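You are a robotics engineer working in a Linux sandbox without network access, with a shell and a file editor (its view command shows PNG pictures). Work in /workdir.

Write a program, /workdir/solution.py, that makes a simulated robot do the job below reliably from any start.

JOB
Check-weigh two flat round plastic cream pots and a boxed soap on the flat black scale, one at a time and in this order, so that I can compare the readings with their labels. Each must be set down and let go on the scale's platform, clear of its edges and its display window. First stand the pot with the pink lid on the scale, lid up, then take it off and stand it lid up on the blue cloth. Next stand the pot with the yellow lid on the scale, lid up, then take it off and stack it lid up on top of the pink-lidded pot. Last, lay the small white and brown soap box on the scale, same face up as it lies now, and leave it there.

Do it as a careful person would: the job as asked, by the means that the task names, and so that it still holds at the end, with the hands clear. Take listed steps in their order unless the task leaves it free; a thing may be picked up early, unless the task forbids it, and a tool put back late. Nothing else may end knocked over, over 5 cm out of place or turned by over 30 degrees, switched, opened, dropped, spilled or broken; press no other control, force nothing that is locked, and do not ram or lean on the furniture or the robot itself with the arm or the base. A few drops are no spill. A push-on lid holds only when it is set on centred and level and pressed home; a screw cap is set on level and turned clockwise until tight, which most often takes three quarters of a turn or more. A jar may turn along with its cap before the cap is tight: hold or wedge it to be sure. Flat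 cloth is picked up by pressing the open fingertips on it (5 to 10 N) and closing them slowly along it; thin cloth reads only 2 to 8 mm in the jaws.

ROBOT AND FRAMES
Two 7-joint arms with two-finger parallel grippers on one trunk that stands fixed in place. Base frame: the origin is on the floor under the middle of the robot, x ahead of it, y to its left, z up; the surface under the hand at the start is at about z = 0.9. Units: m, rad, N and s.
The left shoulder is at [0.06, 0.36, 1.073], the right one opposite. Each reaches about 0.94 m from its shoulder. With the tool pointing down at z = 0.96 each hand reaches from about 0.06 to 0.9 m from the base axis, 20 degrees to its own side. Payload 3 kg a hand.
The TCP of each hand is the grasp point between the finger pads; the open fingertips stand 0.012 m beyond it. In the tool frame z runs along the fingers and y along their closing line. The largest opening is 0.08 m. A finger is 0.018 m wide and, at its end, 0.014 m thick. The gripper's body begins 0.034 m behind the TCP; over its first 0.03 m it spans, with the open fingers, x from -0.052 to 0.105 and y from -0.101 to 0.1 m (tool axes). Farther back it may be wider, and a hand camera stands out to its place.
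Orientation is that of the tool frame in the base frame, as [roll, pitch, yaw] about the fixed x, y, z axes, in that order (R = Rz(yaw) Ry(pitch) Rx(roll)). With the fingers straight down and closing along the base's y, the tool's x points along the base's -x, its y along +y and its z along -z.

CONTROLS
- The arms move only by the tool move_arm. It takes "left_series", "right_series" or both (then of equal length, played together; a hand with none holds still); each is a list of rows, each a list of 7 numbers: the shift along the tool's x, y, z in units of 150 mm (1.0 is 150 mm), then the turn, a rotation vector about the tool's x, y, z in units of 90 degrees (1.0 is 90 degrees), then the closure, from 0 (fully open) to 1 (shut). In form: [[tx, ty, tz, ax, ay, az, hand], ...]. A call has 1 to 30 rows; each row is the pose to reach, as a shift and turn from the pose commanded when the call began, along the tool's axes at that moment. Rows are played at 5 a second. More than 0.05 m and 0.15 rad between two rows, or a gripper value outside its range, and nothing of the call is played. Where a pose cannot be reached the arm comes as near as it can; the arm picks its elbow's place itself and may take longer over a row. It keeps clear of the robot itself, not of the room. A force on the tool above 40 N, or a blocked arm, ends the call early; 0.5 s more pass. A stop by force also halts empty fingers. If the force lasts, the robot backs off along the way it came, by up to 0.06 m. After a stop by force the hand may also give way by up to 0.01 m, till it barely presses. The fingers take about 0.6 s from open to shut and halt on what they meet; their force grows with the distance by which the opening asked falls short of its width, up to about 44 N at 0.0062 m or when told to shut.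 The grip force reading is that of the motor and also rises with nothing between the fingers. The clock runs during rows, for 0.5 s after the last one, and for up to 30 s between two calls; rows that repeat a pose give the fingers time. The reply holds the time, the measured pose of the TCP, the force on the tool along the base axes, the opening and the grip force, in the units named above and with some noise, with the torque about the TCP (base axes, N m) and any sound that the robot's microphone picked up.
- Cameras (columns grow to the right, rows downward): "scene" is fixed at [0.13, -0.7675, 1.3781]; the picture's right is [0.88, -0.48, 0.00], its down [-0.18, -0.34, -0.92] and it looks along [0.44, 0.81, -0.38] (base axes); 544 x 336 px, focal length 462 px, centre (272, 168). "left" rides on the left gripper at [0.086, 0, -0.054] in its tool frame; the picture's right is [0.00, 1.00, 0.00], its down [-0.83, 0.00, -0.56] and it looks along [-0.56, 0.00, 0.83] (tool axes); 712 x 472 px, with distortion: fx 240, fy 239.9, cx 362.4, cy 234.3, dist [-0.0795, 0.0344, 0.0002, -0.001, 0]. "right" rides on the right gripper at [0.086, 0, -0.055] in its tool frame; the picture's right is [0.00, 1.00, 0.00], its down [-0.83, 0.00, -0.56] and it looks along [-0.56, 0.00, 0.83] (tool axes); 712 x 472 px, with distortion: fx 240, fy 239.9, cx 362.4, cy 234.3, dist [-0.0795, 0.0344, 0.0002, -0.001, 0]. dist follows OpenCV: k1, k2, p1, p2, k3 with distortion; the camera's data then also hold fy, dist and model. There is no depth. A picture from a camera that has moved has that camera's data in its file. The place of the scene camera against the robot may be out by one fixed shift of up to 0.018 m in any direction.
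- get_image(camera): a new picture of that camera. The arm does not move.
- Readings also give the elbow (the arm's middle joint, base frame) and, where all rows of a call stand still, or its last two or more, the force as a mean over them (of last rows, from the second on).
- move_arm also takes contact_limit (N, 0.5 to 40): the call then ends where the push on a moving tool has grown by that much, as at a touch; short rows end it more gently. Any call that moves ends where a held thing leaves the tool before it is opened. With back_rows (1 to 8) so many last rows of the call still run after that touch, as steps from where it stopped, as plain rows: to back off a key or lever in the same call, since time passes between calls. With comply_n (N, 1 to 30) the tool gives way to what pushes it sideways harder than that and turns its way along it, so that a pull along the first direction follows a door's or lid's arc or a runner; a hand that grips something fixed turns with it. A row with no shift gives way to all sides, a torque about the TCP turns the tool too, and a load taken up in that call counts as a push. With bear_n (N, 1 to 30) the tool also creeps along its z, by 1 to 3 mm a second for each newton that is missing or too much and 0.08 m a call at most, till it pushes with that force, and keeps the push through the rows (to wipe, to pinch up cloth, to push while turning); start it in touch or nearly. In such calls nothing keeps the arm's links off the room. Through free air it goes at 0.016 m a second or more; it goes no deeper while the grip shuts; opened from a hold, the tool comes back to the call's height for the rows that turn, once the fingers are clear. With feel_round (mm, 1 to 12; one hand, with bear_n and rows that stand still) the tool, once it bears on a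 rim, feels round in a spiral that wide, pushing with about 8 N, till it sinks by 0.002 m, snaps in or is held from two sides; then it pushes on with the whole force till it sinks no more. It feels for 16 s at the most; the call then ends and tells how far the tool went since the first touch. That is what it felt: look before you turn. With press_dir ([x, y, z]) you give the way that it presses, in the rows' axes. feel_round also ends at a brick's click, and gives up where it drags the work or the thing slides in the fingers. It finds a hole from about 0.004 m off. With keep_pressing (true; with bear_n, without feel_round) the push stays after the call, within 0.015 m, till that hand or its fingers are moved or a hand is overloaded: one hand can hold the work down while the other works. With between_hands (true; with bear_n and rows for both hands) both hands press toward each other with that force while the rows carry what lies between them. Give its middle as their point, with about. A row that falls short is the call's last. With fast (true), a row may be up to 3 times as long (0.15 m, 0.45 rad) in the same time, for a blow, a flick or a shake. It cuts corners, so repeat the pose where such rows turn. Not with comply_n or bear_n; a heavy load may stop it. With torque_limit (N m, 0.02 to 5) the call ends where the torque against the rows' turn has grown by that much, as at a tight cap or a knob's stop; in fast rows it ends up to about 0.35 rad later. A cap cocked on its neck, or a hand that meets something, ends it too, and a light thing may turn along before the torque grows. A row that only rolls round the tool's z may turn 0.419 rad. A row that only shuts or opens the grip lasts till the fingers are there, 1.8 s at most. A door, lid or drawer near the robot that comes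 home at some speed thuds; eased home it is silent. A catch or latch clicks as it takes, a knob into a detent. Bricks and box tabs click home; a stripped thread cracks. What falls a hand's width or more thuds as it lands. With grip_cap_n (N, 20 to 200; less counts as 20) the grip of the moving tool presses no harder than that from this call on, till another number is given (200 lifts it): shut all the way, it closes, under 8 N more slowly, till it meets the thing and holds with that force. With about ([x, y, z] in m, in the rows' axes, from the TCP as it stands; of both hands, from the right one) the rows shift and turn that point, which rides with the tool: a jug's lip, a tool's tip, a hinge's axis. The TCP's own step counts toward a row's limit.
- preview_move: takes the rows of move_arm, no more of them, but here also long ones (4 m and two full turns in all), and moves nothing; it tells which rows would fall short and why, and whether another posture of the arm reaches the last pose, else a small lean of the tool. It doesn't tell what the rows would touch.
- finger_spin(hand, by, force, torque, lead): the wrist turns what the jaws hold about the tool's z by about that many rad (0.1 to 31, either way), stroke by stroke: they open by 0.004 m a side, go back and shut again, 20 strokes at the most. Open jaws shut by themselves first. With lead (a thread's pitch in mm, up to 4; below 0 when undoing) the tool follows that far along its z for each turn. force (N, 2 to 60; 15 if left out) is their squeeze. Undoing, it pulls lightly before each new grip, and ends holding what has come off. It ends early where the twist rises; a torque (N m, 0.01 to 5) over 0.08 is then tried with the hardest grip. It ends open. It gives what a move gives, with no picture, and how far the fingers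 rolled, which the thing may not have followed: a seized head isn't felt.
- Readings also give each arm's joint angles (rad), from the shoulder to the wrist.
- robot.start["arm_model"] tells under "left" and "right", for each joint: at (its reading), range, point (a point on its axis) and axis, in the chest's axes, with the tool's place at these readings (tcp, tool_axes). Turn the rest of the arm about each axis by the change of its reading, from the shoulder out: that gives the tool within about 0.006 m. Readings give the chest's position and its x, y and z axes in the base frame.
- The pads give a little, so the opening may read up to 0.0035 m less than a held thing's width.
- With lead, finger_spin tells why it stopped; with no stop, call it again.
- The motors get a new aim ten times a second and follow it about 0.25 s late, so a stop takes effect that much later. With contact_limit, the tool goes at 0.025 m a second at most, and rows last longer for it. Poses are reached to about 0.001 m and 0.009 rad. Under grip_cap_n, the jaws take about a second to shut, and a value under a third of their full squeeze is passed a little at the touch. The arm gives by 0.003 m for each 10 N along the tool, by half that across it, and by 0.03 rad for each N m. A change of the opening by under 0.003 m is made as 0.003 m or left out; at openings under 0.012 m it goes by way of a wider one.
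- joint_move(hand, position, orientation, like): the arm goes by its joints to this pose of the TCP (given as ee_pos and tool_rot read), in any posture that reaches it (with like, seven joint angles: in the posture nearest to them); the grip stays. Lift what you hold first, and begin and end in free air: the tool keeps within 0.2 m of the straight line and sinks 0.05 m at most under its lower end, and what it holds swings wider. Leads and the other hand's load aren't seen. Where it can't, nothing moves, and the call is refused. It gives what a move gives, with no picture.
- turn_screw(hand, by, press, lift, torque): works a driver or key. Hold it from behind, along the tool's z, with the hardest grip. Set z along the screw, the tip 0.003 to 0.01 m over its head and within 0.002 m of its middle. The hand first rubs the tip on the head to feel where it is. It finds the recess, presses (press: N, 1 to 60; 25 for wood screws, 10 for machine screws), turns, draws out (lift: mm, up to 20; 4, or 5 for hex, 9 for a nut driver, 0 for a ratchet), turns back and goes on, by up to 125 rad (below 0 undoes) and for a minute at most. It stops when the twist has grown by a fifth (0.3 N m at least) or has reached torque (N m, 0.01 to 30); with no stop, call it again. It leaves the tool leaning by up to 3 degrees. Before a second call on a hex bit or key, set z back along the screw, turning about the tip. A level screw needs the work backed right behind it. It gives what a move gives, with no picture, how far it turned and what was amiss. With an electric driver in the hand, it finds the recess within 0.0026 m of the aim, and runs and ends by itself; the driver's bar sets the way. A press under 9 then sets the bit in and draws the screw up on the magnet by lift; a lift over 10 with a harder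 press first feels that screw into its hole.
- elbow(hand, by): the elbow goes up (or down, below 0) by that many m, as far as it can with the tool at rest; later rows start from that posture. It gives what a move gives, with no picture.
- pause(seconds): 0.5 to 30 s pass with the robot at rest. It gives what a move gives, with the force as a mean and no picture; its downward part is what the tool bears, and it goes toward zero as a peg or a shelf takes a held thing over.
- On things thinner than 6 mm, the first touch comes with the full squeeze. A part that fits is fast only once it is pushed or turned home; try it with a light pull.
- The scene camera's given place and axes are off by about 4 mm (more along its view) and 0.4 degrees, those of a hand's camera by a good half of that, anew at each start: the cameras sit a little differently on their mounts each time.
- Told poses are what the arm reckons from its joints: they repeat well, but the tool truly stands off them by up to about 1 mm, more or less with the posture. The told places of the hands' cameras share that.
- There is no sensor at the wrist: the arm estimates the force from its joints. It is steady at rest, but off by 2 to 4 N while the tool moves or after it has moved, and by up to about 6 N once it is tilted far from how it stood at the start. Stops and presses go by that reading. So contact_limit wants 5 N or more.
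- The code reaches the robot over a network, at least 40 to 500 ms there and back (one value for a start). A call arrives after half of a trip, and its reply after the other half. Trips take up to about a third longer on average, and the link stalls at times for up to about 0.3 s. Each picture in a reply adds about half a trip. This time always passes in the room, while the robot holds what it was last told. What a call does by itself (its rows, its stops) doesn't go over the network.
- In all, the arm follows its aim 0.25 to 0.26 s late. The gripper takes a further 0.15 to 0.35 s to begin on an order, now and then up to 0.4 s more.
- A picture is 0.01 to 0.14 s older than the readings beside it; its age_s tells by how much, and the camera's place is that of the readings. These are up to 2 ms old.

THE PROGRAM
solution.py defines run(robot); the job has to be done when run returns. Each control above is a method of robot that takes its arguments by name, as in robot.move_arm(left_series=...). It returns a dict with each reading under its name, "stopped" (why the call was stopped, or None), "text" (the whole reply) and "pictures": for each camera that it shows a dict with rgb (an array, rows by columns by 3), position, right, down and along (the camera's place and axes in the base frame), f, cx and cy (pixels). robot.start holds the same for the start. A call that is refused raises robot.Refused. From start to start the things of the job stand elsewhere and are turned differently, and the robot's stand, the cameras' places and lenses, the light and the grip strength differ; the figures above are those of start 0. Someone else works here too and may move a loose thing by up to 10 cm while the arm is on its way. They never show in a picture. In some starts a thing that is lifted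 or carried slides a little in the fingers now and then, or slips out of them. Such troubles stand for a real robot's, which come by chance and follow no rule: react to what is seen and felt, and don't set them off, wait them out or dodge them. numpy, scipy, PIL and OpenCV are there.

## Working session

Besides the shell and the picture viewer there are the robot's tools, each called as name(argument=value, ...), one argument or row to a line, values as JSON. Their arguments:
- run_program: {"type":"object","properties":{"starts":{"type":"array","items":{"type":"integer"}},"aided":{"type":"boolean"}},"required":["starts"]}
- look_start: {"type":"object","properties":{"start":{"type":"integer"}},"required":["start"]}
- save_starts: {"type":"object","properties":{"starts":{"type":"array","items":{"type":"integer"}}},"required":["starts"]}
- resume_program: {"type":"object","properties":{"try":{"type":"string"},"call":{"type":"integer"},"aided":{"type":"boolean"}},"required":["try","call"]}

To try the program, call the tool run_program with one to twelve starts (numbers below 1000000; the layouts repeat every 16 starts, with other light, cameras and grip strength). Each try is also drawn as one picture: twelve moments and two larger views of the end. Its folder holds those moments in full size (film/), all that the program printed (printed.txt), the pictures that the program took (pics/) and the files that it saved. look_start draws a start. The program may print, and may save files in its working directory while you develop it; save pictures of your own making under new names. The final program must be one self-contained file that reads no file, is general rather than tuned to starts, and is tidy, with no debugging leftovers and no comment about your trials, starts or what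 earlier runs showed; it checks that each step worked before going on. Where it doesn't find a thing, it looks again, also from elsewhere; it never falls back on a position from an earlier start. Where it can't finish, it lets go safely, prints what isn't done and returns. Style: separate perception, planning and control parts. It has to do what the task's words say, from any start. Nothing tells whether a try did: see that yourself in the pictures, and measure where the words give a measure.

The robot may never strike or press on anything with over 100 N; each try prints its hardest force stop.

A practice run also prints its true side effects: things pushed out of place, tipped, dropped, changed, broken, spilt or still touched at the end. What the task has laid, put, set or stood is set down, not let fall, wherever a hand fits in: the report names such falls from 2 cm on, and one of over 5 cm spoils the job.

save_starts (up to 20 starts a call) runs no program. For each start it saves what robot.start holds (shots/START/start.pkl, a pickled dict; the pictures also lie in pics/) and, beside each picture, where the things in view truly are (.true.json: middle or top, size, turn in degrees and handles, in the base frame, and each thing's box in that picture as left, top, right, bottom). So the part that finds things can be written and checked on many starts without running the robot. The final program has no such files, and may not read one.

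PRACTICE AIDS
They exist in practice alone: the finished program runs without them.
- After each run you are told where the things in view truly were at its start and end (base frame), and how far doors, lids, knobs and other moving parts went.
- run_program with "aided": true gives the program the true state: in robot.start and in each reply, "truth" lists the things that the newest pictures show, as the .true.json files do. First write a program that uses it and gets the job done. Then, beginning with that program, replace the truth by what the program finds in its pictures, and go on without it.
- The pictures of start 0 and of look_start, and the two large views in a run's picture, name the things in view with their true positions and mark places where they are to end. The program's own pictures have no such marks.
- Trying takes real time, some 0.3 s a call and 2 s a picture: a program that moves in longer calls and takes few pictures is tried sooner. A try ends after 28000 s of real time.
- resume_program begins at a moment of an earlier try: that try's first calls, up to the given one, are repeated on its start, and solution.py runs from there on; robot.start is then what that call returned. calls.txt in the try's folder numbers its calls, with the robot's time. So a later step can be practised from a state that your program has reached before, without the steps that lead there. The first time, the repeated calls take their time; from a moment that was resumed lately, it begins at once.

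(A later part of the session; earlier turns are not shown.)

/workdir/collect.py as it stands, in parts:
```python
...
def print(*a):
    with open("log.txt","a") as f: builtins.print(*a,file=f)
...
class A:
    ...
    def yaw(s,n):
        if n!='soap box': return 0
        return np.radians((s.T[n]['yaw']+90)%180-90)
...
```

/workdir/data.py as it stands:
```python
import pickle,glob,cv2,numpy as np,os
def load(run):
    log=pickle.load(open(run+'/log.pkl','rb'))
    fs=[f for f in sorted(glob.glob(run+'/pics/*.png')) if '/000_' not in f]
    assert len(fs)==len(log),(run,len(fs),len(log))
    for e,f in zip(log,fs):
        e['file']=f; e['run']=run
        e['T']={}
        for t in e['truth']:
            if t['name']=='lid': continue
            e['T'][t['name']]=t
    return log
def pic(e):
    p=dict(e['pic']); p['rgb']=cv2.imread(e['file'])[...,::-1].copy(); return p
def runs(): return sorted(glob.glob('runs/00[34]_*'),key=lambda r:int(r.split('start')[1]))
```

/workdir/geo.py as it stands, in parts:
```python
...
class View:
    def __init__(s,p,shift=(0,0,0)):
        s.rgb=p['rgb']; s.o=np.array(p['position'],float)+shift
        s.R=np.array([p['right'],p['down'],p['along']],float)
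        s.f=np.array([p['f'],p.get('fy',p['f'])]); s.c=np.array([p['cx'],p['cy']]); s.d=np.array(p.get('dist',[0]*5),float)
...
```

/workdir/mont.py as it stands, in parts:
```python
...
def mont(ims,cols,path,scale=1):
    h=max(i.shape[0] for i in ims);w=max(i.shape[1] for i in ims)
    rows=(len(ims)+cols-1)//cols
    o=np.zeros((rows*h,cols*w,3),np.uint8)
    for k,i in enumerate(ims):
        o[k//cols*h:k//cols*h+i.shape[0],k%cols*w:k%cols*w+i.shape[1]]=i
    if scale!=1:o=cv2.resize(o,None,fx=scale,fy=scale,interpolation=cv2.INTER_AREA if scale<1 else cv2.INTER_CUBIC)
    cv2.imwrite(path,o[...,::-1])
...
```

View /tmp/a.png

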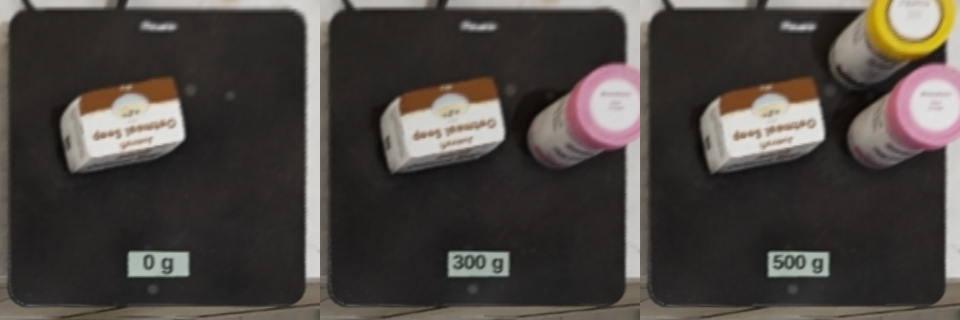

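```bash
mkdir -p /workdir/src; cd /workdir; cat > src/a_head.py <<'E'
"""Check-weigh two cream pots and a boxed soap, one at a time, on the flat black scale.

The right hand handles the pots and the left hand the soap. Each thing is found with the
hand's own camera, carried low, set down by touch and looked at again before the next step.
Lengths are in metres and angles in radians; places are in the base frame.
"""
from dataclasses import dataclass

import cv2
import numpy as np
from scipy.optimize import least_squares, minimize
from scipy.spatial.transform import Rotation

# ======================================================================================
# The things of the job
# ======================================================================================

COUNTER_Z = 0.9
CLOTH_Z = COUNTER_Z + 0.0035
SCALE_Z = COUNTER_Z + 0.024
SCALE_HALF = 0.15               # half the side of the square platform
DISPLAY_OFFSET = 0.108          # from the scale's middle to the middle of its display
DISPLAY_HALF = (0.012, 0.031)
LID_RADIUS = 0.036
LID_RIM_RADIUS = 0.035          # of the lid's top face
SOAP_HALF = (0.046, 0.031)


@dataclass(frozen=True)
class Thing:
    name: str
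    hand: str
    height: float
    radius: float               # of a circle round its outline
    grip_width: float
    grip_height: float          # of the TCP over its foot; on a pot that is under the lid
    tint: tuple = None          # weights of log red, green and blue that pick out a lid
    label_radius: float = None  # of the round label inside the lid's coloured ring

    @property
    def is_pot(self):
        return self.tint is not None


PINK = Thing("pink-lidded pot", "right", 0.053, LID_RADIUS, 0.064, 0.028, (1.5, -2.55, 1.05), 0.0217)
YELLOW = Thing("yellow-lidded pot", "right", 0.053, LID_RADIUS, 0.064, 0.028, (-0.8, 1.6, -0.8), 0.0245)
SOAP = Thing("soap box", "left", 0.034, float(np.hypot(*SOAP_HALF)), 2 * SOAP_HALF[1], 0.02)


def turn(points, yaw):
    """Turn 2D points about the origin."""
    c, s = np.cos(yaw), np.sin(yaw)
    return np.asarray(points, float) @ np.array([[c, s], [-s, c]])


def at_height(xy, z):
    xy = np.asarray(xy, float)
    return np.concatenate([xy, np.full(xy.shape[:-1] + (1,), z)], axis=-1)


def distance(a, b):
    return np.linalg.norm(np.subtract(a, b), axis=-1)


def wrap(angle, period):
    return (angle + period / 2) % period - period / 2


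E
cat > src/b_perc.py <<'E'
# ======================================================================================
# Perception: from one picture to places in the base frame
# ======================================================================================

class View:
    """A picture with its camera's geometry; `mount` corrects the camera's told pose."""

    def __init__(self, picture, mount=(0.0,) * 6):
        self.picture = picture
        told_axes = np.array([picture[key] for key in ("right", "down", "along")], float)
        self.origin = np.asarray(picture["position"], float) + np.asarray(mount[:3]) @ told_axes
        self.axes = Rotation.from_rotvec(mount[3:]).as_matrix() @ told_axes

    def channel(self, weights):
        """A mix of the log colours; weights that sum to zero leave out light and shade."""
        rgb = cv2.GaussianBlur(np.asarray(self.picture["rgb"], np.float32), (0, 0), 0.7)
        return np.log(rgb + 12.0) @ np.asarray(weights, np.float32)

    def sample(self, image, points):
        """The image's values at a 2D array of 3D points, NaN where they are out of view."""
        p = self.picture
        local = (points - self.origin) @ self.axes.T
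        depth = np.maximum(local[..., 2], 1e-3)
        x, y = local[..., 0] / depth, local[..., 1] / depth
        k1, k2, p1, p2, k3 = p.get("dist", np.zeros(5))
        r2 = x * x + y * y
        gain = 1 + r2 * (k1 + r2 * (k2 + r2 * k3))
        col = p["cx"] + p["f"] * (x * gain + 2 * p1 * x * y + p2 * (r2 + 2 * x * x))
        row = p["cy"] + p.get("fy", p["f"]) * (y * gain + 2 * p2 * x * y + p1 * (r2 + 2 * y * y))
        seen = (r2 < 4) & (col >= 0) & (row >= 0) & (col <= image.shape[1] - 1) & (row <= image.shape[0] - 1)
        maps = [np.where(seen, m, 0).astype(np.float32) for m in (col, row)]
        return np.where(seen, cv2.remap(image, *maps, cv2.INTER_LINEAR), np.float32("nan"))

    def overview(self, z, step):
        """A grid over the part of the level plane at z that the camera sees well."""
        height = self.origin[2] - z
        middle = self.origin[:2] + self.axes[2, :2] * height
        half = np.clip(1.3 * height, 0.1, 0.5)
        return middle + grid((half, half), step)


@dataclass
class Sighting:
    """The middle of a thing's top face; its distance comes from its size in the picture."""
    view: View
    top: np.ndarray
    yaw: float
    score: float

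    def xy_at(self, z):
        """Where the line of sight to the thing meets the level plane at z."""
        ray = self.top - self.view.origin
        return (self.view.origin + ray * (z - self.view.origin[2]) / ray[2])[:2]


def grid(half, step):
    u, v = (np.arange(-round(h / step), round(h / step) + 1) * step for h in half)
    return np.stack(np.meshgrid(u, v), axis=-1)


def inside(margin, softness):
    """Goes smoothly from 0 to 1 as the margin becomes positive."""
    return 0.5 + 0.5 * np.tanh(margin / softness)


def match_pattern(view, image, pattern, z, step, yaws, noise):
    """Best (xy, yaw) of a flat pattern anywhere on the plane at z, by normalised correlation."""
    places = view.overview(z, step)
    plane = view.sample(image, at_height(places, z))
    kernel = ((pattern - pattern.mean()) / (pattern.std() * pattern.size)).astype(np.float32)
    window, size = pattern.shape[::-1], plane.shape[::-1]
    pivot = (np.array(size) - 1) / 2
    layers = np.dstack([np.nan_to_num(plane), np.isfinite(plane)]).astype(np.float32)
    best = (-np.inf, None, None)
    for yaw in yaws:
        warp = cv2.getRotationMatrix2D(tuple(pivot), np.degrees(yaw), 1.0)
        values, seen = cv2.split(cv2.warpAffine(layers, warp, size))
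        variance = cv2.blur(values * values, window) - cv2.blur(values, window) ** 2
        score = cv2.filter2D(values, -1, kernel) / np.sqrt(np.maximum(variance, 0) + noise ** 2)
        score[cv2.blur(seen, window, borderType=cv2.BORDER_CONSTANT) < 0.85] = -1
        _, peak, _, cell = cv2.minMaxLoc(score)
        if peak > best[0]:
            best = (peak, places.mean(axis=(0, 1)) + turn((cell - pivot) * step, yaw), yaw)
    return best[1:]


def refine_pattern(view, image, pattern, step, xy, z, yaw, free_height):
    """Polish a match; with free_height the pattern may also move along the line of sight."""
    local = grid([(n - 1) / 2 * step for n in pattern.shape[::-1]], step)

    def pose(q):
        top = at_height(xy + q[:2] * step, z)
        nearer = 0.03 * q[3] if free_height else 0.0
        return top + (view.origin - top) * nearer, yaw + 0.05 * q[2]

    def mismatch(q):
        top, angle = pose(q)
        values = view.sample(image, at_height(top[:2] + turn(local, angle), top[2]))
        seen = np.isfinite(values)
        if seen.mean() < 0.85 or values[seen].std() < 1e-6:
            return 1.0
        return -np.corrcoef(values[seen], pattern[seen])[0, 1]

    count = 4 if free_height else 3
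    simplex = np.vstack([np.zeros(count), np.eye(count)])
    fit = minimize(mismatch, simplex[0], method="Nelder-Mead",
                   options={"initial_simplex": simplex, "xatol": 0.02, "fatol": 1e-4, "maxfev": 400})
    return Sighting(view, *pose(fit.x), -fit.fun)


def ring_edges(view, image, thing, centre):
    """Points on the inner and outer edge of a lid's coloured ring, with their true radii."""
    angles = np.linspace(0, 2 * np.pi, 72, endpoint=False)
    spokes = np.column_stack([np.cos(angles), np.sin(angles)])
    radii = np.arange(0.012, 0.052, 0.0002)
    profiles = view.sample(image, at_height(centre[:2] + spokes[:, None] * radii[:, None], centre[2]))
    on_ring = np.flatnonzero((radii > 0.023) & (radii < 0.036))
    points, true_radii = [], []
    for spoke, profile in zip(spokes, profiles):
        if np.isnan(profile[on_ring]).any():
            continue
        peak = on_ring[np.argmax(profile[on_ring])]
        if profile[peak] < 0.25:
            continue
        off_ring = np.flatnonzero(profile < 0.5 * profile[peak])
        inner, outer = off_ring[off_ring < peak], off_ring[off_ring > peak]
        if inner.size:
            points.append(centre[:2] + spoke * radii[inner[-1]])
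            true_radii.append(thing.label_radius)
        # Toward the camera the lid's skirt, not its top face, forms the outline.
        faces_away = (centre[:2] + spoke * LID_RIM_RADIUS - view.origin[:2]) @ spoke > 0
        if outer.size and faces_away:
            points.append(centre[:2] + spoke * radii[outer[0]])
            true_radii.append(LID_RIM_RADIUS)
    return np.array(points), np.array(true_radii)


def fit_lid(view, image, thing, centre):
    """Fit two concentric circles of known size to the ring's edges."""
    for _ in range(3):
        points, radii = ring_edges(view, image, thing, centre)
        if len(points) < 50:
            return None
        fit = least_squares(lambda q: distance(points, q[:2]) - q[2] * radii, [*centre[:2], 1.0],
                            loss="cauchy", f_scale=0.0007, x_scale=[0.001, 0.001, 0.03])
        if not 0.6 < fit.x[2] < 1.6:
            return None
        centre = view.origin + (at_height(fit.x[:2], centre[2]) - view.origin) / fit.x[2]
    tolerance = 0.0008 + 0.003 * distance(centre, view.origin)
    return Sighting(view, centre, 0.0, np.sum(np.abs(fit.fun) < tolerance) / 100)


def find_lid(view, thing):
    """Find a pot that stands lid up on the counter, the scale or the other pot."""
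    image = view.channel(thing.tint)
    step = 0.003
    radius = np.linalg.norm(grid((0.048, 0.048), step), axis=-1)
    ring = inside(radius - thing.label_radius, 0.002) * inside(LID_RADIUS - radius, 0.002)
    found = []
    for foot in (COUNTER_Z, SCALE_Z, CLOTH_Z + PINK.height):
        z = foot + thing.height
        if view.origin[2] - z > 0.05:
            xy, _ = match_pattern(view, np.clip(image, 0, 0.8), ring, z, step, [0.0], noise=0.15)
            found.append(fit_lid(view, image, thing, at_height(xy, z)))
    return max((s for s in found if s and s.score > 0.7), key=lambda s: s.score, default=None)


def soap_print(step):
    """Lightness of the box's top face: two lines of lettering over a brown band with a bowl."""
    u, v = np.moveaxis(grid((0.042, 0.027), step), -1, 0)
    soft = 0.002
    band = inside(-0.011 - v, soft)
    bowl = inside(0.013 * (1 - np.hypot(u / 0.017, (v + 0.010) / 0.013)), soft)
    title = inside(0.038 - np.abs(u), soft) * inside(0.0045 - np.abs(v - 0.012), soft)
    brand = inside(0.016 - np.abs(u), soft) * inside(0.0035 - np.abs(v - 0.024), soft)
    return 1 - band * (1 - bowl) - 0.2 * bowl - 0.35 * title - 0.3 * brand


def find_soap(view):
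    """Find the soap box by the print on its top face."""
    blue = view.channel((0, 0, 1))
    brownness = view.channel((1, 0, -1))
    image = blue - 0.5 * brownness
    image -= np.median(image)
    found = []
    for foot in (COUNTER_Z, SCALE_Z):
        z = foot + SOAP.height
        xy, yaw = match_pattern(view, image, soap_print(0.003), z, 0.003, np.radians(range(0, 360, 10)), 0.1)
        sighting = refine_pattern(view, image, soap_print(0.0015), 0.0015, xy, z, yaw, free_height=True)
        band_and_white = np.array([[(u, v) for u in (-0.035, -0.025, 0.025, 0.035)] for v in (-0.02, 0.0)])
        band, white = view.sample(
            brownness, at_height(sighting.top[:2] + turn(band_and_white, sighting.yaw), sighting.top[2]))
        if sighting.score > 0.75 and np.median(band - white) > 0.1:
            found.append(sighting)
    return max(found, key=lambda s: s.score, default=None)


@dataclass
class Scale:
    middle: np.ndarray
    yaw: float
    display: np.ndarray         # unit vector from the middle to the display, None if not seen

    def depth_inside(self, xy):
        """How far points lie inside the platform's edges; negative outside."""
        return SCALE_HALF - np.abs(turn(np.subtract(xy, self.middle), -self.yaw)).max(axis=-1)

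    def clearance(self, xy):
        """Distance to the edges and to the display, or to every place the display could have."""
        sides = turn([(1, 0), (0, 1), (-1, 0), (0, -1)], self.yaw) if self.display is None else [self.display]
        to_display = DISPLAY_OFFSET - DISPLAY_HALF[0] - np.max(np.dot(sides, np.subtract(xy, self.middle)))
        return min(self.depth_inside(xy), to_display)


def find_scale(view):
    """Find the black square, then the side that has the pale display."""
    grey = view.channel((1 / 3, 1 / 3, 1 / 3))
    image = np.clip((grey - np.percentile(grey, 85)) / 0.3 + 2.7, -1, 1)
    step = 0.005
    outline = inside(np.abs(grid((0.175, 0.175), step)).max(axis=-1) - SCALE_HALF, 0.003)
    xy, yaw = match_pattern(view, image, outline, SCALE_Z, step, np.radians(range(-45, 45, 5)), noise=0.2)
    sighting = refine_pattern(view, image, outline, step, xy, SCALE_Z, yaw, free_height=False)
    if sighting.score < 0.6:
        return None
    middle = sighting.top[:2]
    patch = grid(np.add(DISPLAY_HALF, 0.016), 0.002)
    beyond = (np.abs(patch) - DISPLAY_HALF).max(axis=-1)
    contrast = {}
    for side in sighting.yaw + np.arange(4) * np.pi / 2:
        values = view.sample(grey, at_height(middle + turn(patch + (DISPLAY_OFFSET, 0), side), SCALE_Z))
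        if np.isfinite(values).all():
            contrast[side] = np.median(values[beyond < -0.002]) - np.percentile(values[beyond > 0.008], 70)
    sides = [side for side, value in contrast.items() if value > 0.45]
    return Scale(middle, sighting.yaw, turn((1, 0), sides[0]) if len(sides) == 1 else None)


@dataclass
class Cloth:
    middle: np.ndarray
    outline: np.ndarray

    def clearance(self, xy):
        """How far a point lies inside the cloth's outline; negative outside."""
        return cv2.pointPolygonTest(self.outline, (float(xy[0]), float(xy[1])), True)


def find_cloth(view):
    """Find the largest blue patch on the counter."""
    grey = view.channel((1 / 3, 1 / 3, 1 / 3))
    blueness = view.channel((-1, 0, 1))
    blueness -= np.median(blueness[(grey >= np.percentile(grey, 65)) & (grey <= np.percentile(grey, 90))])
    step = 0.004
    places = view.overview(CLOTH_Z, step)
    blue = view.sample(blueness, at_height(places, CLOTH_Z)) > 0.17
    blue = cv2.morphologyEx(blue.astype(np.uint8), cv2.MORPH_OPEN, np.ones((5, 5), np.uint8))
    count, labels, stats, _ = cv2.connectedComponentsWithStats(blue)
    areas = stats[1:, cv2.CC_STAT_AREA] * step ** 2
    if count < 2 or not 0.025 < areas.max() < 0.09:
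        return None
    outline = cv2.convexHull(places[labels == 1 + np.argmax(areas)].astype(np.float32))
    moments = cv2.moments(outline)
    return Cloth(np.array([moments["m10"], moments["m01"]]) / moments["m00"], outline)


def find_thing(view, thing):
    return find_lid(view, thing) if thing.is_pot else find_soap(view)


def fit_mount(sightings, z):
    """The camera's mounting error that makes sightings of one lid at height z agree, or None."""
    rays = [s.view.axes @ (s.top - s.view.origin) for s in sightings]

    def residuals(q):
        errors = [q[:3] / 0.003, q[3:6] / 0.006]
        for sighting, ray in zip(sightings, rays):
            view = View(sighting.view.picture, q[:6])
            corrected = Sighting(view, view.origin + ray @ view.axes, 0.0, 0.0)
            errors.append((corrected.xy_at(z) - q[6:]) / 0.0005)
        return np.concatenate(errors)

    fit = least_squares(residuals, np.r_[np.zeros(6), sightings[-1].xy_at(z)], x_scale=0.001)
    return fit.x[:6] if np.sum(fit.fun ** 2) < 40 else None


E
cat src/a_head.py src/b_perc.py > perc.py
cat > ev_lid.py <<'E'
from data import *; from perc import *; import time,sys
rows=[]
for r in runs():
    L=load(r); S=[]
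    for e in L:
        if e['tag'] in('survey right','calib') or (e['tag']=='hover face cream jar' and len(S)<4):
            S.append(find_lid(View(pic(e)),PINK))
    raw=(S[-1].xy_at(0.953)-L[2]['T']['face cream jar']['centre'][:2])*1000
    m=fit_mount(S,0.953); 
    print(r[-7:],'raw',raw.round(1),'mount',None if m is None else (m*1000).round(1),end=' ')
    if m is None: m=np.zeros(6)
    out=[]
    for e in L:
        if e['cam']!='right' or e['tag'].startswith(('lifted','above','low')): continue
        v=View(pic(e),m)
        for n,th in(('face cream jar',PINK),('small cream jar',YELLOW)):
            s=find_lid(v,th); t=e['T'].get(n)
            main=n in e['tag'] or e['tag']=='survey right' or (th is YELLOW and e['tag']=='stack check')
            if s is None:
                if main: out.append(('MISS',e['tag'],n))
                continue
            if t is None: out.append(('NOTRUTH',e['tag'],n,s.top.round(3),s.score)); continue
            z=t['centre'][2]+0.028; d=(s.xy_at(z)-t['centre'][:2])*1000
            rows.append((th is PINK,main and e['tag']!='survey right',*d,(s.top[2]-z)*1000,s.score))
            if np.abs(d).max()>4: out.append((e['tag'],n,d.round(1),round(s.score,2)))
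    print(out)
R=np.array(rows)
for p in(1,0):
    for m in(1,0):
        x=R[(R[:,0]==p)&(R[:,1]==m)][:,2:]; print('pink' if p else 'yellow','main' if m else 'other',len(x),'mean',x.mean(0).round(2),'sd',x.std(0).round(2),'min',x.min(0).round(2),'max',x.max(0).round(2))
E
time python3 ev_lid.py
```

```text
_start1 raw [-0.7  1.1] mount [-0.1  0.7 -0.8  0.1 -4.1 -3. ] []
_start2 raw [-3.2 -1.7] mount [-0.   2.2 -2.1 -2.3 -7.4 -2.6] []
_start3 raw [-5.8  0.7] mount [-1.3  3.3 -0.6  1.6 -1.2 -0.8] []
_start4 raw [-3.3 -4.1] mount [ 2.7  2.4  0.6  7.2 -5.2 -4.3] []
_start5 raw [ 2.1 -0.5] mount [-0.5 -0.9 -3.4 -7.1 -3.4 -1.1] [('calib', 'small cream jar', array([-0.8,  4.2]), np.float64(0.74))]
_start6 raw [-1.6  0.2] mount [ 0.7 -0.4  2.3  6.9 -0.2 -1.5] []
_start7 raw [-2.7 -1.9] mount [ 2.7  2.4 -0.3  1.  -2.4 -0.2] []
_start8 raw [ 0.6 -1.3] mount [ 2.1 -0.7 -0.9  0.2 -5.6 -2.2] []
_start9 raw [-1.7 -0.9] mount [ 0.7  0.3  0.7  2.7 -0.3 -1.6] []
start10 raw [-3.6 -1.7] mount [ 2.8  2.6 -0.2  2.  -3.1 -1.4] []
start11 raw [ 1.3 -0.4] mount [-0.7 -0.3  0.6  3.2  0.5 -2.1] []
start12 raw [-3.   2.4] mount [-1.4  1.7 -0.   0.6  1.6  0.7] []
start14 raw [-4.7 -0. ] mount [ 1.   2.9  0.4  5.3 -1.7 -1. ] []
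pink main 52 mean [0.26 0.48 2.34 1.17] sd [0.86 1.05 2.15 0.03] min [-1.5  -1.67 -3.11  1.03] max [2.2  2.15 6.68 1.19]
pink other 39 mean [-0.17  0.36  0.42  1.14] sd [0.78 0.99 2.15 0.06] min [-1.73 -1.28 -3.33  0.92] max [1.4  1.61 7.55 1.19]
yellow main 65 mean [ 0.14  0.55 -1.11  1.14] sd [1.19 1.04 2.16 0.04] min [-3.47 -1.68 -8.23  0.99] max [2.59 2.43 2.4  1.18]
yellow other 14 mean [-0.45  1.65 -7.31  1.09] sd [0.9  1.45 2.02 0.1 ] min [ -2.18  -1.39 -10.96   0.74] max [ 1.1   4.25 -3.6   1.15]
real	0m11.352s
user	0m10.363s
sys	0m1.038s
```

```bash
cd /workdir; cat > ev2.py <<'E'
from data import *; import perc; from perc import *; import re
def P(e,off):
    p=pic(e); p['cx']-=off; p['cy']-=off; return p
for off in(0,0.5):
  M=[];E=[];G={PINK:[],YELLOW:[]};C=[]
  for r in runs():
    L=load(r); S=[]
    for e in L:
        if e['tag'] in('survey right','calib') or (e['tag']=='hover face cream jar' and len(S)<4):
            S.append(find_lid(View(P(e,off)),PINK))
    m=fit_mount(S,0.953); M.append(m)
    f=r+'/log.txt' if os.path.exists(r+'/log.txt') else r+'/printed.txt'
    rel=[eval(re.search(r'\| \S+ (\[.*?\])',l).group(1)) for l in open(f) if l.startswith('grip 0')]
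    for e,q in zip([e for e in L if e['tag'].startswith('placed')][:4],rel):
        th,n=(PINK,'face cream jar') if 'face' in e['tag'] else (YELLOW,'small cream jar')
        v=View(P(e,off),m); s=find_lid(v,th); t=e['T'][n]; z=t['centre'][2]+0.028
        E.append([*(s.xy_at(z)-q[:2])*1000,*(np.array(t['centre'][:2])-q[:2])*1000])
        c=at_height(s.xy_at(z),z); pts,rad=ring_edges(v,v.channel(th.tint),th,c); o=[]
        for R in (th.label_radius,LID_RIM_RADIUS):
            fit=least_squares(lambda q:distance(pts[rad==R],q[:2])-q[2],[*c[:2],R],loss='cauchy',f_scale=0.0005,x_scale=1e-3); o+=[*(fit.x[:2]-c[:2]),fit.x[2]]
        G[th].append(np.array(o)*1000)
  print(off,'mount mean',(np.mean(M,0)*1000).round(1),'sd',(np.std(M,0)*1000).round(1))
  E=np.array(E); print('  seen-release xy, truth-release xy: mean',E.mean(0).round(2),'sd',E.std(0).round(2),'max',np.abs(E).max(0).round(1))
  for th in G: print('  ',th.name,np.mean(G[th],0).round(2),np.std(G[th],0).round(2))
E
python3 ev2.py
```

```text
0 mount mean [ 0.7  1.3 -0.3  1.7 -2.5 -1.6] sd [1.5 1.4 1.4 3.6 2.5 1.2]
  seen-release xy, truth-release xy: mean [0.42 0.64 0.01 0.08] sd [0.86 1.09 0.51 0.51] max [2.4 2.6 1.8 1.4]
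   pink-lidded pot [ 0.06  0.06 22.38  0.32 -0.08 35.57] [0.19 0.04 0.29 0.12 0.05 0.66]
   yellow-lidded pot [ 9.000e-02  8.000e-02  2.461e+01  5.800e-01 -3.000e-02  3.446e+01] [0.2  0.07 0.28 0.38 0.12 0.54]
0.5 mount mean [ 0.6  1.1 -0.4  0.4 -1.1 -0.5] sd [1.5 1.4 1.4 3.5 2.5 1.2]
  seen-release xy, truth-release xy: mean [0.43 0.62 0.01 0.08] sd [0.86 1.09 0.51 0.51] max [2.4 2.5 1.8 1.4]
   pink-lidded pot [ 0.06  0.06 22.39  0.32 -0.09 35.6 ] [0.19 0.03 0.28 0.13 0.06 0.64]
   yellow-lidded pot [ 8.000e-02  7.000e-02  2.463e+01  5.800e-01 -3.000e-02  3.448e+01] [0.19 0.07 0.27 0.37 0.13 0.54]
```

```bash
cd /workdir; sed -i 's/col = p\["cx"\] + /col = p["cx"] - 0.5 + /; s/row = p\["cy"\] + /row = p["cy"] - 0.5 + /' src/b_perc.py; sed -i 's/0.0217)/0.0222)/; s/0.0245)/0.0247)/' src/a_head.py; cat src/a_head.py src/b_perc.py > perc.py; cat > ev3.py <<'E'
from data import *; import perc; from perc import *; import re
np.set_printoptions(suppress=True,linewidth=200)
for r in runs():
    L=load(r); S=[];Es=[]
    for e in L:
        if e['tag'] in('survey right','calib') or (e['tag']=='hover face cream jar' and len(S)<4):
            S.append(find_lid(View(pic(e)),PINK));Es.append(e)
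    t=np.array(L[2]['T']['face cream jar']['centre'][:2])
    m=fit_mount(S,0.953)
    raw=[turn(s.xy_at(0.953)-t,-y)*1000 for s,y in zip(S,(0,.8,-.8,0))]
    cor=[(find_lid(View(pic(e),m),PINK).xy_at(0.953)-t)*1000 for e in Es]
    o=[]
    for e in L:
        if e['tag'].startswith(('placed','hover')) and 'soap' not in e['tag']:
            th,n=(PINK,'face cream jar') if 'face' in e['tag'] else (YELLOW,'small cream jar')
            tt=e['T'][n]['centre']; o.append(round((find_lid(View(pic(e),m),th).xy_at(tt[2]+0.028)-tt[:2])[1]*1000,1))
    print(r[-7:],'raw(tool)',*np.round(raw,1),'cor',*np.round(cor,1),'y err',np.array(o))
e=Es[-1]
for e in Es:
    R=Rotation.from_euler('xyz',e['rot']); print(R.inv().apply(np.array(e['pic']['position'])-e['tcp']).round(4),R.inv().apply(e['pic']['along']).round(4),R.inv().apply(e['pic']['right']).round(4),e['pic']['age_s'])
E
python3 ev3.py
```

```text
_start1 raw(tool) [0.7 0.5] [0.9 0.9] [-1.2  1.1] [-0.   1.4] cor [0.3 1.4] [0.1 1.5] [0.2 1.5] [0.2 1.5] y err [1.5 1.5 1.1 2.  1.2 2.2 2.3 1.4]
_start2 raw(tool) [-0.3 -3.3] [-2.7 -0.4] [-2.  -1.6] [-2.5 -1.4] cor [-0.6 -0.8] [-0.9 -0.5] [-0.7 -0.4] [-0.8 -0.6] y err [-0.6 -0.6 -0.6 -0.6 -0.6  0.2 -0.3 -0.6]
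_start3 raw(tool) [-4.4  0.9] [-5.2  2.4] [-4.6  0.2] [-5.2  1.1] cor [-1.6 -0.4] [-1.7 -0.4] [-1.7 -0.3] [-1.5 -0.5] y err [-0.5  0.6  0.4  0.2 -0.3  0.5  0.3  0.3]
_start4 raw(tool) [-4.  -5.3] [-3.3 -4.1] [-2.5 -2.9] [-2.6 -3.8] cor [ 0.7 -0.8] [ 0.8 -0.6] [ 0.8 -0.6] [ 0.9 -0.7] y err [-0.7 -0.1 -0.3 -0.4 -0.4 -0.3 -0.2 -0.5]
_start5 raw(tool) [ 6.  -0.9] [ 2.3 -0.1] [ 3.3 -0.1] [ 2.8 -0.2] cor [ 0.3 -0.8] [ 0.  -0.7] [ 0.  -0.7] [-0.  -0.6] y err [-0.6 -0.7 -1.   0.4 -0.8 -0.2 -0.3 -0.4]
_start6 raw(tool) [-3.2  1.2] [0.1 1. ] [-1.2 -0.6] [-1.   0.5] cor [-1.3  1. ] [-1.  1.] [-1.1  0.8] [-1.1  0.9] y err [0.9 0.3 0.4 0.7 0.8 0.2 0.4 0.5]
_start7 raw(tool) [-1.1 -1.6] [-1.2 -2.2] [-3.1 -1.5] [-2.  -1.6] cor [0.5 1.3] [0.5 1.3] [0.5 1.4] [0.5 1.2] y err [1.2 1.6 1.7 1.4 1.2 1.3 1.5 0.8]
_start8 raw(tool) [ 1.6 -2. ] [ 2.7 -1.4] [ 0.3 -1.6] [ 1.4 -1. ] cor [-0.1  1.5] [-0.1  1.6] [-0.2  1.6] [-0.2  1.6] y err [1.6 1.9 2.  1.6 1.6 2.  1.8 1.9]
_start9 raw(tool) [-1.6 -0. ] [-0.8 -0.3] [-0.3 -1.3] [-1.  -0.6] cor [-0.8 -0.3] [-0.6 -0.4] [-0.7 -0.5] [-0.8 -0.2] y err [-0.2 -0.9 -0.8  0.2 -0.4 -0.3 -0.1 -0.5]
start10 raw(tool) [-2.3 -2.1] [-1.9 -1.8] [-4.2 -1.8] [-2.9 -1.4] cor [0.  1.5] [-0.   1.5] [-0.1  1.6] [0.1 1.5] y err [1.5 2.1 1.6 2.  1.6 1.3 1.5 2.1]
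start11 raw(tool) [0.9 1. ] [ 0.7 -0.6] [2.5 1.2] [ 2.1 -0. ] cor [ 1.2 -1.1] [ 1.2 -1.2] [ 1.3 -1.2] [ 1.3 -1.2] y err [-1.2 -1.7 -1.5 -1.5 -1.1 -1.3 -1.6 -1.7]
start12 raw(tool) [-1.6  3.8] [-1.4  3. ] [-2.5  2.1] [-2.3  2.7] cor [-0.6  0.8] [-0.6  0.7] [-0.6  0.7] [-0.7  0.7] y err [0.7 0.7 0.6 0.1 0.9 1.2 1.3 0.2]
start14 raw(tool) [-4.8  0.1] [-3.3  0.1] [-5.1 -0.3] [-4.1  0.3] cor [-0.4  1.2] [-0.3  1.2] [-0.4  1.2] [-0.2  1.2] y err [1.2 0.9 0.7 1.4 1.3 1.8 1.9 1.3]
[ 0.0858  0.0017 -0.0551] [-0.56    0.0003  0.8284] [ 0.      1.     -0.0003] 0.036
[ 0.0849  0.0014 -0.0545] [-0.5614 -0.0014  0.8275] [-0.0018  1.      0.0004] 0.022
[ 0.0869  0.0008 -0.0544] [-0.5632 -0.0011  0.8263] [0.0007 1.     0.0018] 0.043
[ 0.0859  0.0018 -0.055 ] [-0.5618 -0.0021  0.8273] [-0.0028  1.      0.0006] 0.039
```

```bash
cd /workdir; cat >> data.py <<'E'
from scipy.spatial.transform import Rotation as _R
_pic=pic
_m={}
def pic(e):
    p=_pic(e); key=(e['run'],e['cam'])
    if key not in _m:
        f=[x for x in load(e['run']) if x['cam']==e['cam']][0]; R=_R.from_euler('xyz',f['rot']).inv()
        _m[key]={k:R.apply(np.array(f['pic'][k])-(f['tcp'] if k=='position' else 0)) for k in('position','right','down','along')}
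    R=_R.from_euler('xyz',e['rot'])
    for k,v in _m[key].items(): p[k]=R.apply(v)+(e['tcp'] if k=='position' else 0)
    return p
E
python3 ev3.py | head -13 | sed 's/raw(tool).*cor/cor/'; sed -i 's/for off in(0,0.5)/for off in(0,)/' ev2.py; python3 ev2.py
```

```text
_start1 cor [0.  0.3] [-0.1  0.5] [0.  0.6] [0.1 0.7] y err [0.7 0.1 0.6 0.9 0.4 1.3 1.2 0.1]
_start2 cor [ 0.1 -0.4] [-0.1 -0.2] [-0.  -0.1] [ 0.  -0.1] y err [-0.1  0.  -0.1 -0.2 -0.1  0.   0.2 -0.3]
_start3 cor [-0.  -0.8] [-0.2 -1. ] [-0.2 -0.7] [ 0.3 -1. ] y err [-1.   0.1  0.4 -0.5 -0.9  0.  -0.  -0.3]
_start4 cor [-0.7 -0.2] [-0.6 -0.1] [-0.6 -0.1] [-0.5 -0.2] y err [-0.2  0.5  0.4 -0.   0.   0.2  0.2 -0. ]
_start5 cor [-0.5 -0.2] [-0.8 -0.1] [-0.8 -0. ] [-0.9 -0.1] y err [-0.1 -0.5 -0.4  1.4  0.   0.2  0.4  0.2]
_start6 cor [-0.8  0.5] [-0.5  0.7] [-0.3  0.5] [-0.7  0.3] y err [ 0.3  0.3  0.2  0.6  0.3 -0.3  0.  -0. ]
_start7 cor [-0.1 -0.3] [-0.2 -0.4] [-0.2 -0.3] [-0.  -0.5] y err [-0.5 -0.1 -0.2 -0.  -0.2 -0.4 -0.1 -0.7]
_start8 cor [ 0.4 -0.2] [ 0.4 -0.3] [ 0.3 -0.2] [0.4 0.2] y err [ 0.2  0.3  0.1 -0.  -0.2  0.4  0.   0.3]
_start9 cor [-0.1  0. ] [-0.1 -0.1] [-0.1 -0. ] [ 0.1 -0.1] y err [-0.1 -0.4 -0.6  0.3 -0.2  0.4  0.4 -0.5]
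start10 cor [0.  0.2] [-0.   0.2] [-0.1  0.3] [-0.   0.3] y err [0.3 0.4 0.2 0.6 0.2 0.2 0.  0.5]
start11 cor [0.1 0.2] [0.2 0.1] [0.2 0.1] [0.3 0.2] y err [ 0.2 -0.1 -0.4  0.1  0.4 -0.3 -0.3 -0.3]
start12 cor [-0.  -0.3] [-0.1 -0.4] [-0.1 -0.3] [ 0.  -0.5] y err [-0.5 -0.4 -0.7 -0.7 -0.5  0.1  0.2 -0.8]
start14 cor [-0.1  0. ] [0.1 0.1] [0.2 0.1] [-0.2 -0. ] y err [-0.  -0.3 -0.2  0.3  0.2  0.5  0.4  0.4]
0 mount mean [ 0.1  0.8 -0.2  0.4 -0.7 -0.5] sd [1.5 1.7 1.6 3.8 2.6 1.6]
  seen-release xy, truth-release xy: mean [0.31 0.15 0.01 0.08] sd [0.59 0.35 0.51 0.51] max [1.6 0.9 1.8 1.4]
   pink-lidded pot [-0.15  0.06 22.37  0.1  -0.08 35.57] [0.2  0.04 0.27 0.12 0.06 0.66]
   yellow-lidded pot [ 1.000e-02  5.000e-02  2.462e+01  5.000e-01 -5.000e-02  3.446e+01] [0.18 0.07 0.25 0.39 0.11 0.51]
```

```bash
cd /workdir; cat > ev4.py <<'E'
from data import *; from perc import *; import json,time,collections
np.set_printoptions(suppress=True,linewidth=200)
items=[]
for r in runs():
    L=load(r); fixed={}
    for e in L:
        for n in('bathroom scale','blue cleaning cloth'):
            if n in e['T']: fixed[n]=e['T'][n]
    for e in L:
        if e['tag'].startswith(('survey','final','placed','stack')) or 'soap' in e['tag']: items.append((r[-7:],e['tag'],lambda e=e:pic(e),{**fixed,**e['T']}))
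for i in range(16):
    s=pickle.load(open(f'shots/{i}/start.pkl','rb')); T={}
    for c in('scene','left','right'): T.update({t['name']:t for t in json.load(open(f'shots/{i}/pics/000_{c}.true.json'))['things']})
    for c in('left','right'): items.append((i,'start '+c,lambda s=s,c=c:s['pictures'][c],T))
res=collections.defaultdict(list); tm=collections.Counter()
for r,tag,p,T in items:
    v=View(p())
    t0=time.time(); s=find_scale(v); tm['scale']+=time.time()-t0
    res['scale',tag].append(None if s is None else (np.linalg.norm(s.middle-T['bathroom scale']['centre'][:2])*1000,abs(np.degrees(wrap(s.yaw,np.pi/2))),0 if s.display is None else (1 if s.display[0]<-0.9 else -100)))
    t0=time.time(); s=find_cloth(v); tm['cloth']+=time.time()-t0
    res['cloth',tag].append(None if s is None else (np.linalg.norm(s.middle-T['blue cleaning cloth']['centre'][:2])*1000,s.clearance(s.middle)*1000))
    t0=time.time(); s=find_soap(v); tm['soap']+=time.time()-t0; t=T.get('soap box')
    if s is not None and t is None: print('soap no truth',r,tag,s.top.round(3),round(s.score,2))
    elif s is None: res['soap',tag].append(None)
    else: res['soap',tag].append((np.linalg.norm(s.xy_at(t['foot_top_z'][1])-t['centre'][:2])*1000,abs(np.degrees(wrap(s.yaw-np.radians(t['yaw']),2*np.pi))),(s.top[2]-t['foot_top_z'][1])*1000,s.score))
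for k in sorted(res):
    x=np.array([a for a in res[k] if a is not None])
    if len(x): print(k,len(x),'/',len(res[k]),'mean',x.mean(0).round(2),'min',x.min(0).round(2),'max',x.max(0).round(1))
print({k:v/len(items) for k,v in tm.items()})
E
time python3 ev4.py
```

```text
('cloth', 'placed cloth face cream jar') 13 / 13 mean [  9.37 109.57] min [ 1.78 75.49] max [ 39.5 119.3]
('cloth', 'placed stack small cream jar') 13 / 13 mean [  8.76 109.65] min [ 3.06 83.6 ] max [ 32.  116.2]
('cloth', 'stack check') 12 / 13 mean [18.92 93.21] min [ 2.55 77.08] max [ 32.6 116.2]
('cloth', 'start right') 15 / 16 mean [  6.43 111.78] min [ 0.39 87.22] max [ 28.  118.6]
('cloth', 'survey right') 13 / 13 mean [  4.86 116.1 ] min [  1.52 109.85] max [ 15.2 119. ]
('scale', 'final') 13 / 13 mean [3.89 0.48 1.  ] min [0.93 0.02 1.  ] max [6.7 2.3 1. ]
('scale', 'hover soap box') 1 / 13 mean [8.69 0.24 1.  ] min [8.69 0.24 1.  ] max [8.7 0.2 1. ]
('scale', 'placed scale face cream jar') 5 / 13 mean [18.69  8.66  0.  ] min [16.9   0.19  0.  ] max [20.  15.8  0. ]
('scale', 'placed scale small cream jar') 12 / 13 mean [19.82  6.47  0.  ] min [16.44  0.1   0.  ] max [23.4 15.4  0. ]
('scale', 'placed scale soap box') 6 / 13 mean [10.26  0.66  0.17] min [0.53 0.12 0.  ] max [21.2  2.6  1. ]
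('scale', 'start left') 10 / 16 mean [14.03  0.28  0.3 ] min [0.76 0.02 0.  ] max [54.6  0.9  1. ]
('scale', 'survey left') 13 / 13 mean [3.37 0.37 1.  ] min [0.72 0.03 1.  ] max [6.  0.9 1. ]
('scale', 'survey left2') 12 / 13 mean [9.19 1.06 0.83] min [2.2  0.03 0.  ] max [34.   5.1  1. ]
('scale', 'survey right') 11 / 13 mean [  9.59   0.74 -17.73] min [   2.86    0.06 -100.  ] max [18.   3.5  1. ]
('soap', 'above scale soap box') 5 / 13 mean [ 49.11  98.15 -65.57   0.81] min [ 28.49   3.7  -76.17   0.76] max [ 57.2 175.8 -44.9   0.8]
('soap', 'final') 13 / 13 mean [ 3.11  2.48 -6.62  0.98] min [  1.71   1.91 -12.73   0.97] max [ 5.7  3.4 -0.7  1. ]
('soap', 'hover soap box') 13 / 13 mean [  9.2    8.68 -11.31   0.94] min [  0.62   1.33 -77.7    0.89] max [92.8 85.4 -2.4  1. ]
('soap', 'lifted soap box') 10 / 13 mean [ 62.63  78.66 -64.65   0.83] min [  44.55   13.65 -171.44    0.75] max [ 72.8 163.5 -17.7   0.9]
('soap', 'low soap box') 13 / 13 mean [20.14 26.12 -9.11  0.89] min [  1.25   0.26 -56.64   0.83] max [ 84.5 163.3  -0.3   1. ]
('soap', 'placed cloth face cream jar') 12 / 13 mean [896.26 100.34 -13.8    0.9 ] min [709.7   47.49 -37.6    0.87] max [965.  150.7   0.8   0.9]
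('soap', 'placed scale face cream jar') 9 / 13 mean [302.42  87.71   5.36   0.88] min [117.7   24.36 -73.41   0.87] max [496.8 172.3  33.2   0.9]
('soap', 'placed scale small cream jar') 6 / 13 mean [298.34  57.33  -6.33   0.88] min [139.58  24.47 -76.88   0.85] max [480.1  90.   23.4   0.9]
('soap', 'placed scale soap box') 13 / 13 mean [ 36.39   3.99 -14.19   0.93] min [   0.59    0.06 -184.39    0.9 ] max [179.   14.8  24.6   1. ]
('soap', 'placed stack small cream jar') 13 / 13 mean [642.58 106.5   20.76   0.88] min [590.22  45.23   1.53   0.87] max [688.9 170.4  33.1   0.9]
('soap', 'stack check') 12 / 13 mean [999.77  87.75 -37.31   0.88] min [ 629.59    0.17 -310.08    0.87] max [1153.3  173.5   60.3    0.9]
('soap', 'start left') 16 / 16 mean [316.8   68.48 -17.28   0.92] min [  0.27   1.89 -68.86   0.88] max [609.3 174.   20.4   1. ]
('soap', 'start right') 10 / 16 mean [837.65  89.35 -40.36   0.91] min [ 578.5    25.87 -190.3     0.87] max [1127.9  176.1   92.7    0.9]
('soap', 'survey left') 13 / 13 mean [ 92.18  14.33 -25.38   0.96] min [   0.8     1.65 -138.87    0.88] max [707.6 142.9  -9.9   1. ]
('soap', 'survey left2') 13 / 13 mean [ 31.48   2.57 -14.69   0.97] min [  1.31   1.65 -52.74   0.93] max [376.1   6.7  -9.3   1. ]
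('soap', 'survey right') 9 / 13 mean [723.61 113.93   2.72   0.9 ] min [510.3   35.46 -45.67   0.88] max [1046.3  177.3   83.4    0.9]
{'scale': 0.05221239762885548, 'cloth': 0.014161103239683347, 'soap': 0.22929734158738752}
real	1m5.660s
user	1m3.195s
sys	0m3.139s
```

```bash
cd /workdir; cat > ev5.py <<'E'
from data import *; from perc import *; from mont import mont
A=[];B=[]
g=grid((0.056,0.04),0.0005)
for r in runs():
    for e in load(r):
        if e['tag'] in('hover soap box','placed scale soap box'):
            v=View(pic(e)); t=e['T']['soap box']; P=at_height(t['centre'][:2]+turn(g,np.radians(t['yaw'])),t['foot_top_z'][1])
            A.append(np.nan_to_num(v.sample(v.channel((1,0,-1)),P))); B.append(np.nan_to_num(v.sample(v.channel((0,0,1)),P)))
def align(X):
    ref=np.mean(X,0)
    for it in range(3):
        Ws=[]
        for x in X:
            W=np.eye(2,3,dtype=np.float32); cv2.findTransformECC(ref.astype(np.float32),x,W,cv2.MOTION_AFFINE); Ws.append(W)
        ref=np.mean([cv2.warpAffine(x,W,x.shape[::-1],flags=cv2.INTER_LINEAR+cv2.WARP_INVERSE_MAP,borderMode=cv2.BORDER_REPLICATE) for x,W in zip(X,Ws)],0)
    return Ws,ref
Ws,a=align(A); b=np.mean([cv2.warpAffine(x,W,x.shape[::-1],flags=cv2.INTER_LINEAR+cv2.WARP_INVERSE_MAP,borderMode=cv2.BORDER_REPLICATE) for x,W in zip(B,Ws)],0)
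np.savez('soapmean.npz',a=a,b=b)
def show(x):
    x=(x-x.min())/(x.max()-x.min())*255; x=cv2.resize(np.dstack([x[::-1]]*3).astype(np.uint8),None,fx=3,fy=3)
    for k in range(-5,6):
        x[:,int(x.shape[1]/2+k*60)]=(255,0,0) if k else (0,255,0)
        if abs(k)<4: x[int(x.shape[0]/2+k*60)]=(255,0,0) if k else (0,255,0)
    return x
mont([show(a),show(b)],2,'/tmp/a.png'); print(a.min(),a.max(),b.min(),b.max())
E
python3 ev5.py
```

```text
-0.04890021 1.0595069 3.615727 5.4049053
```

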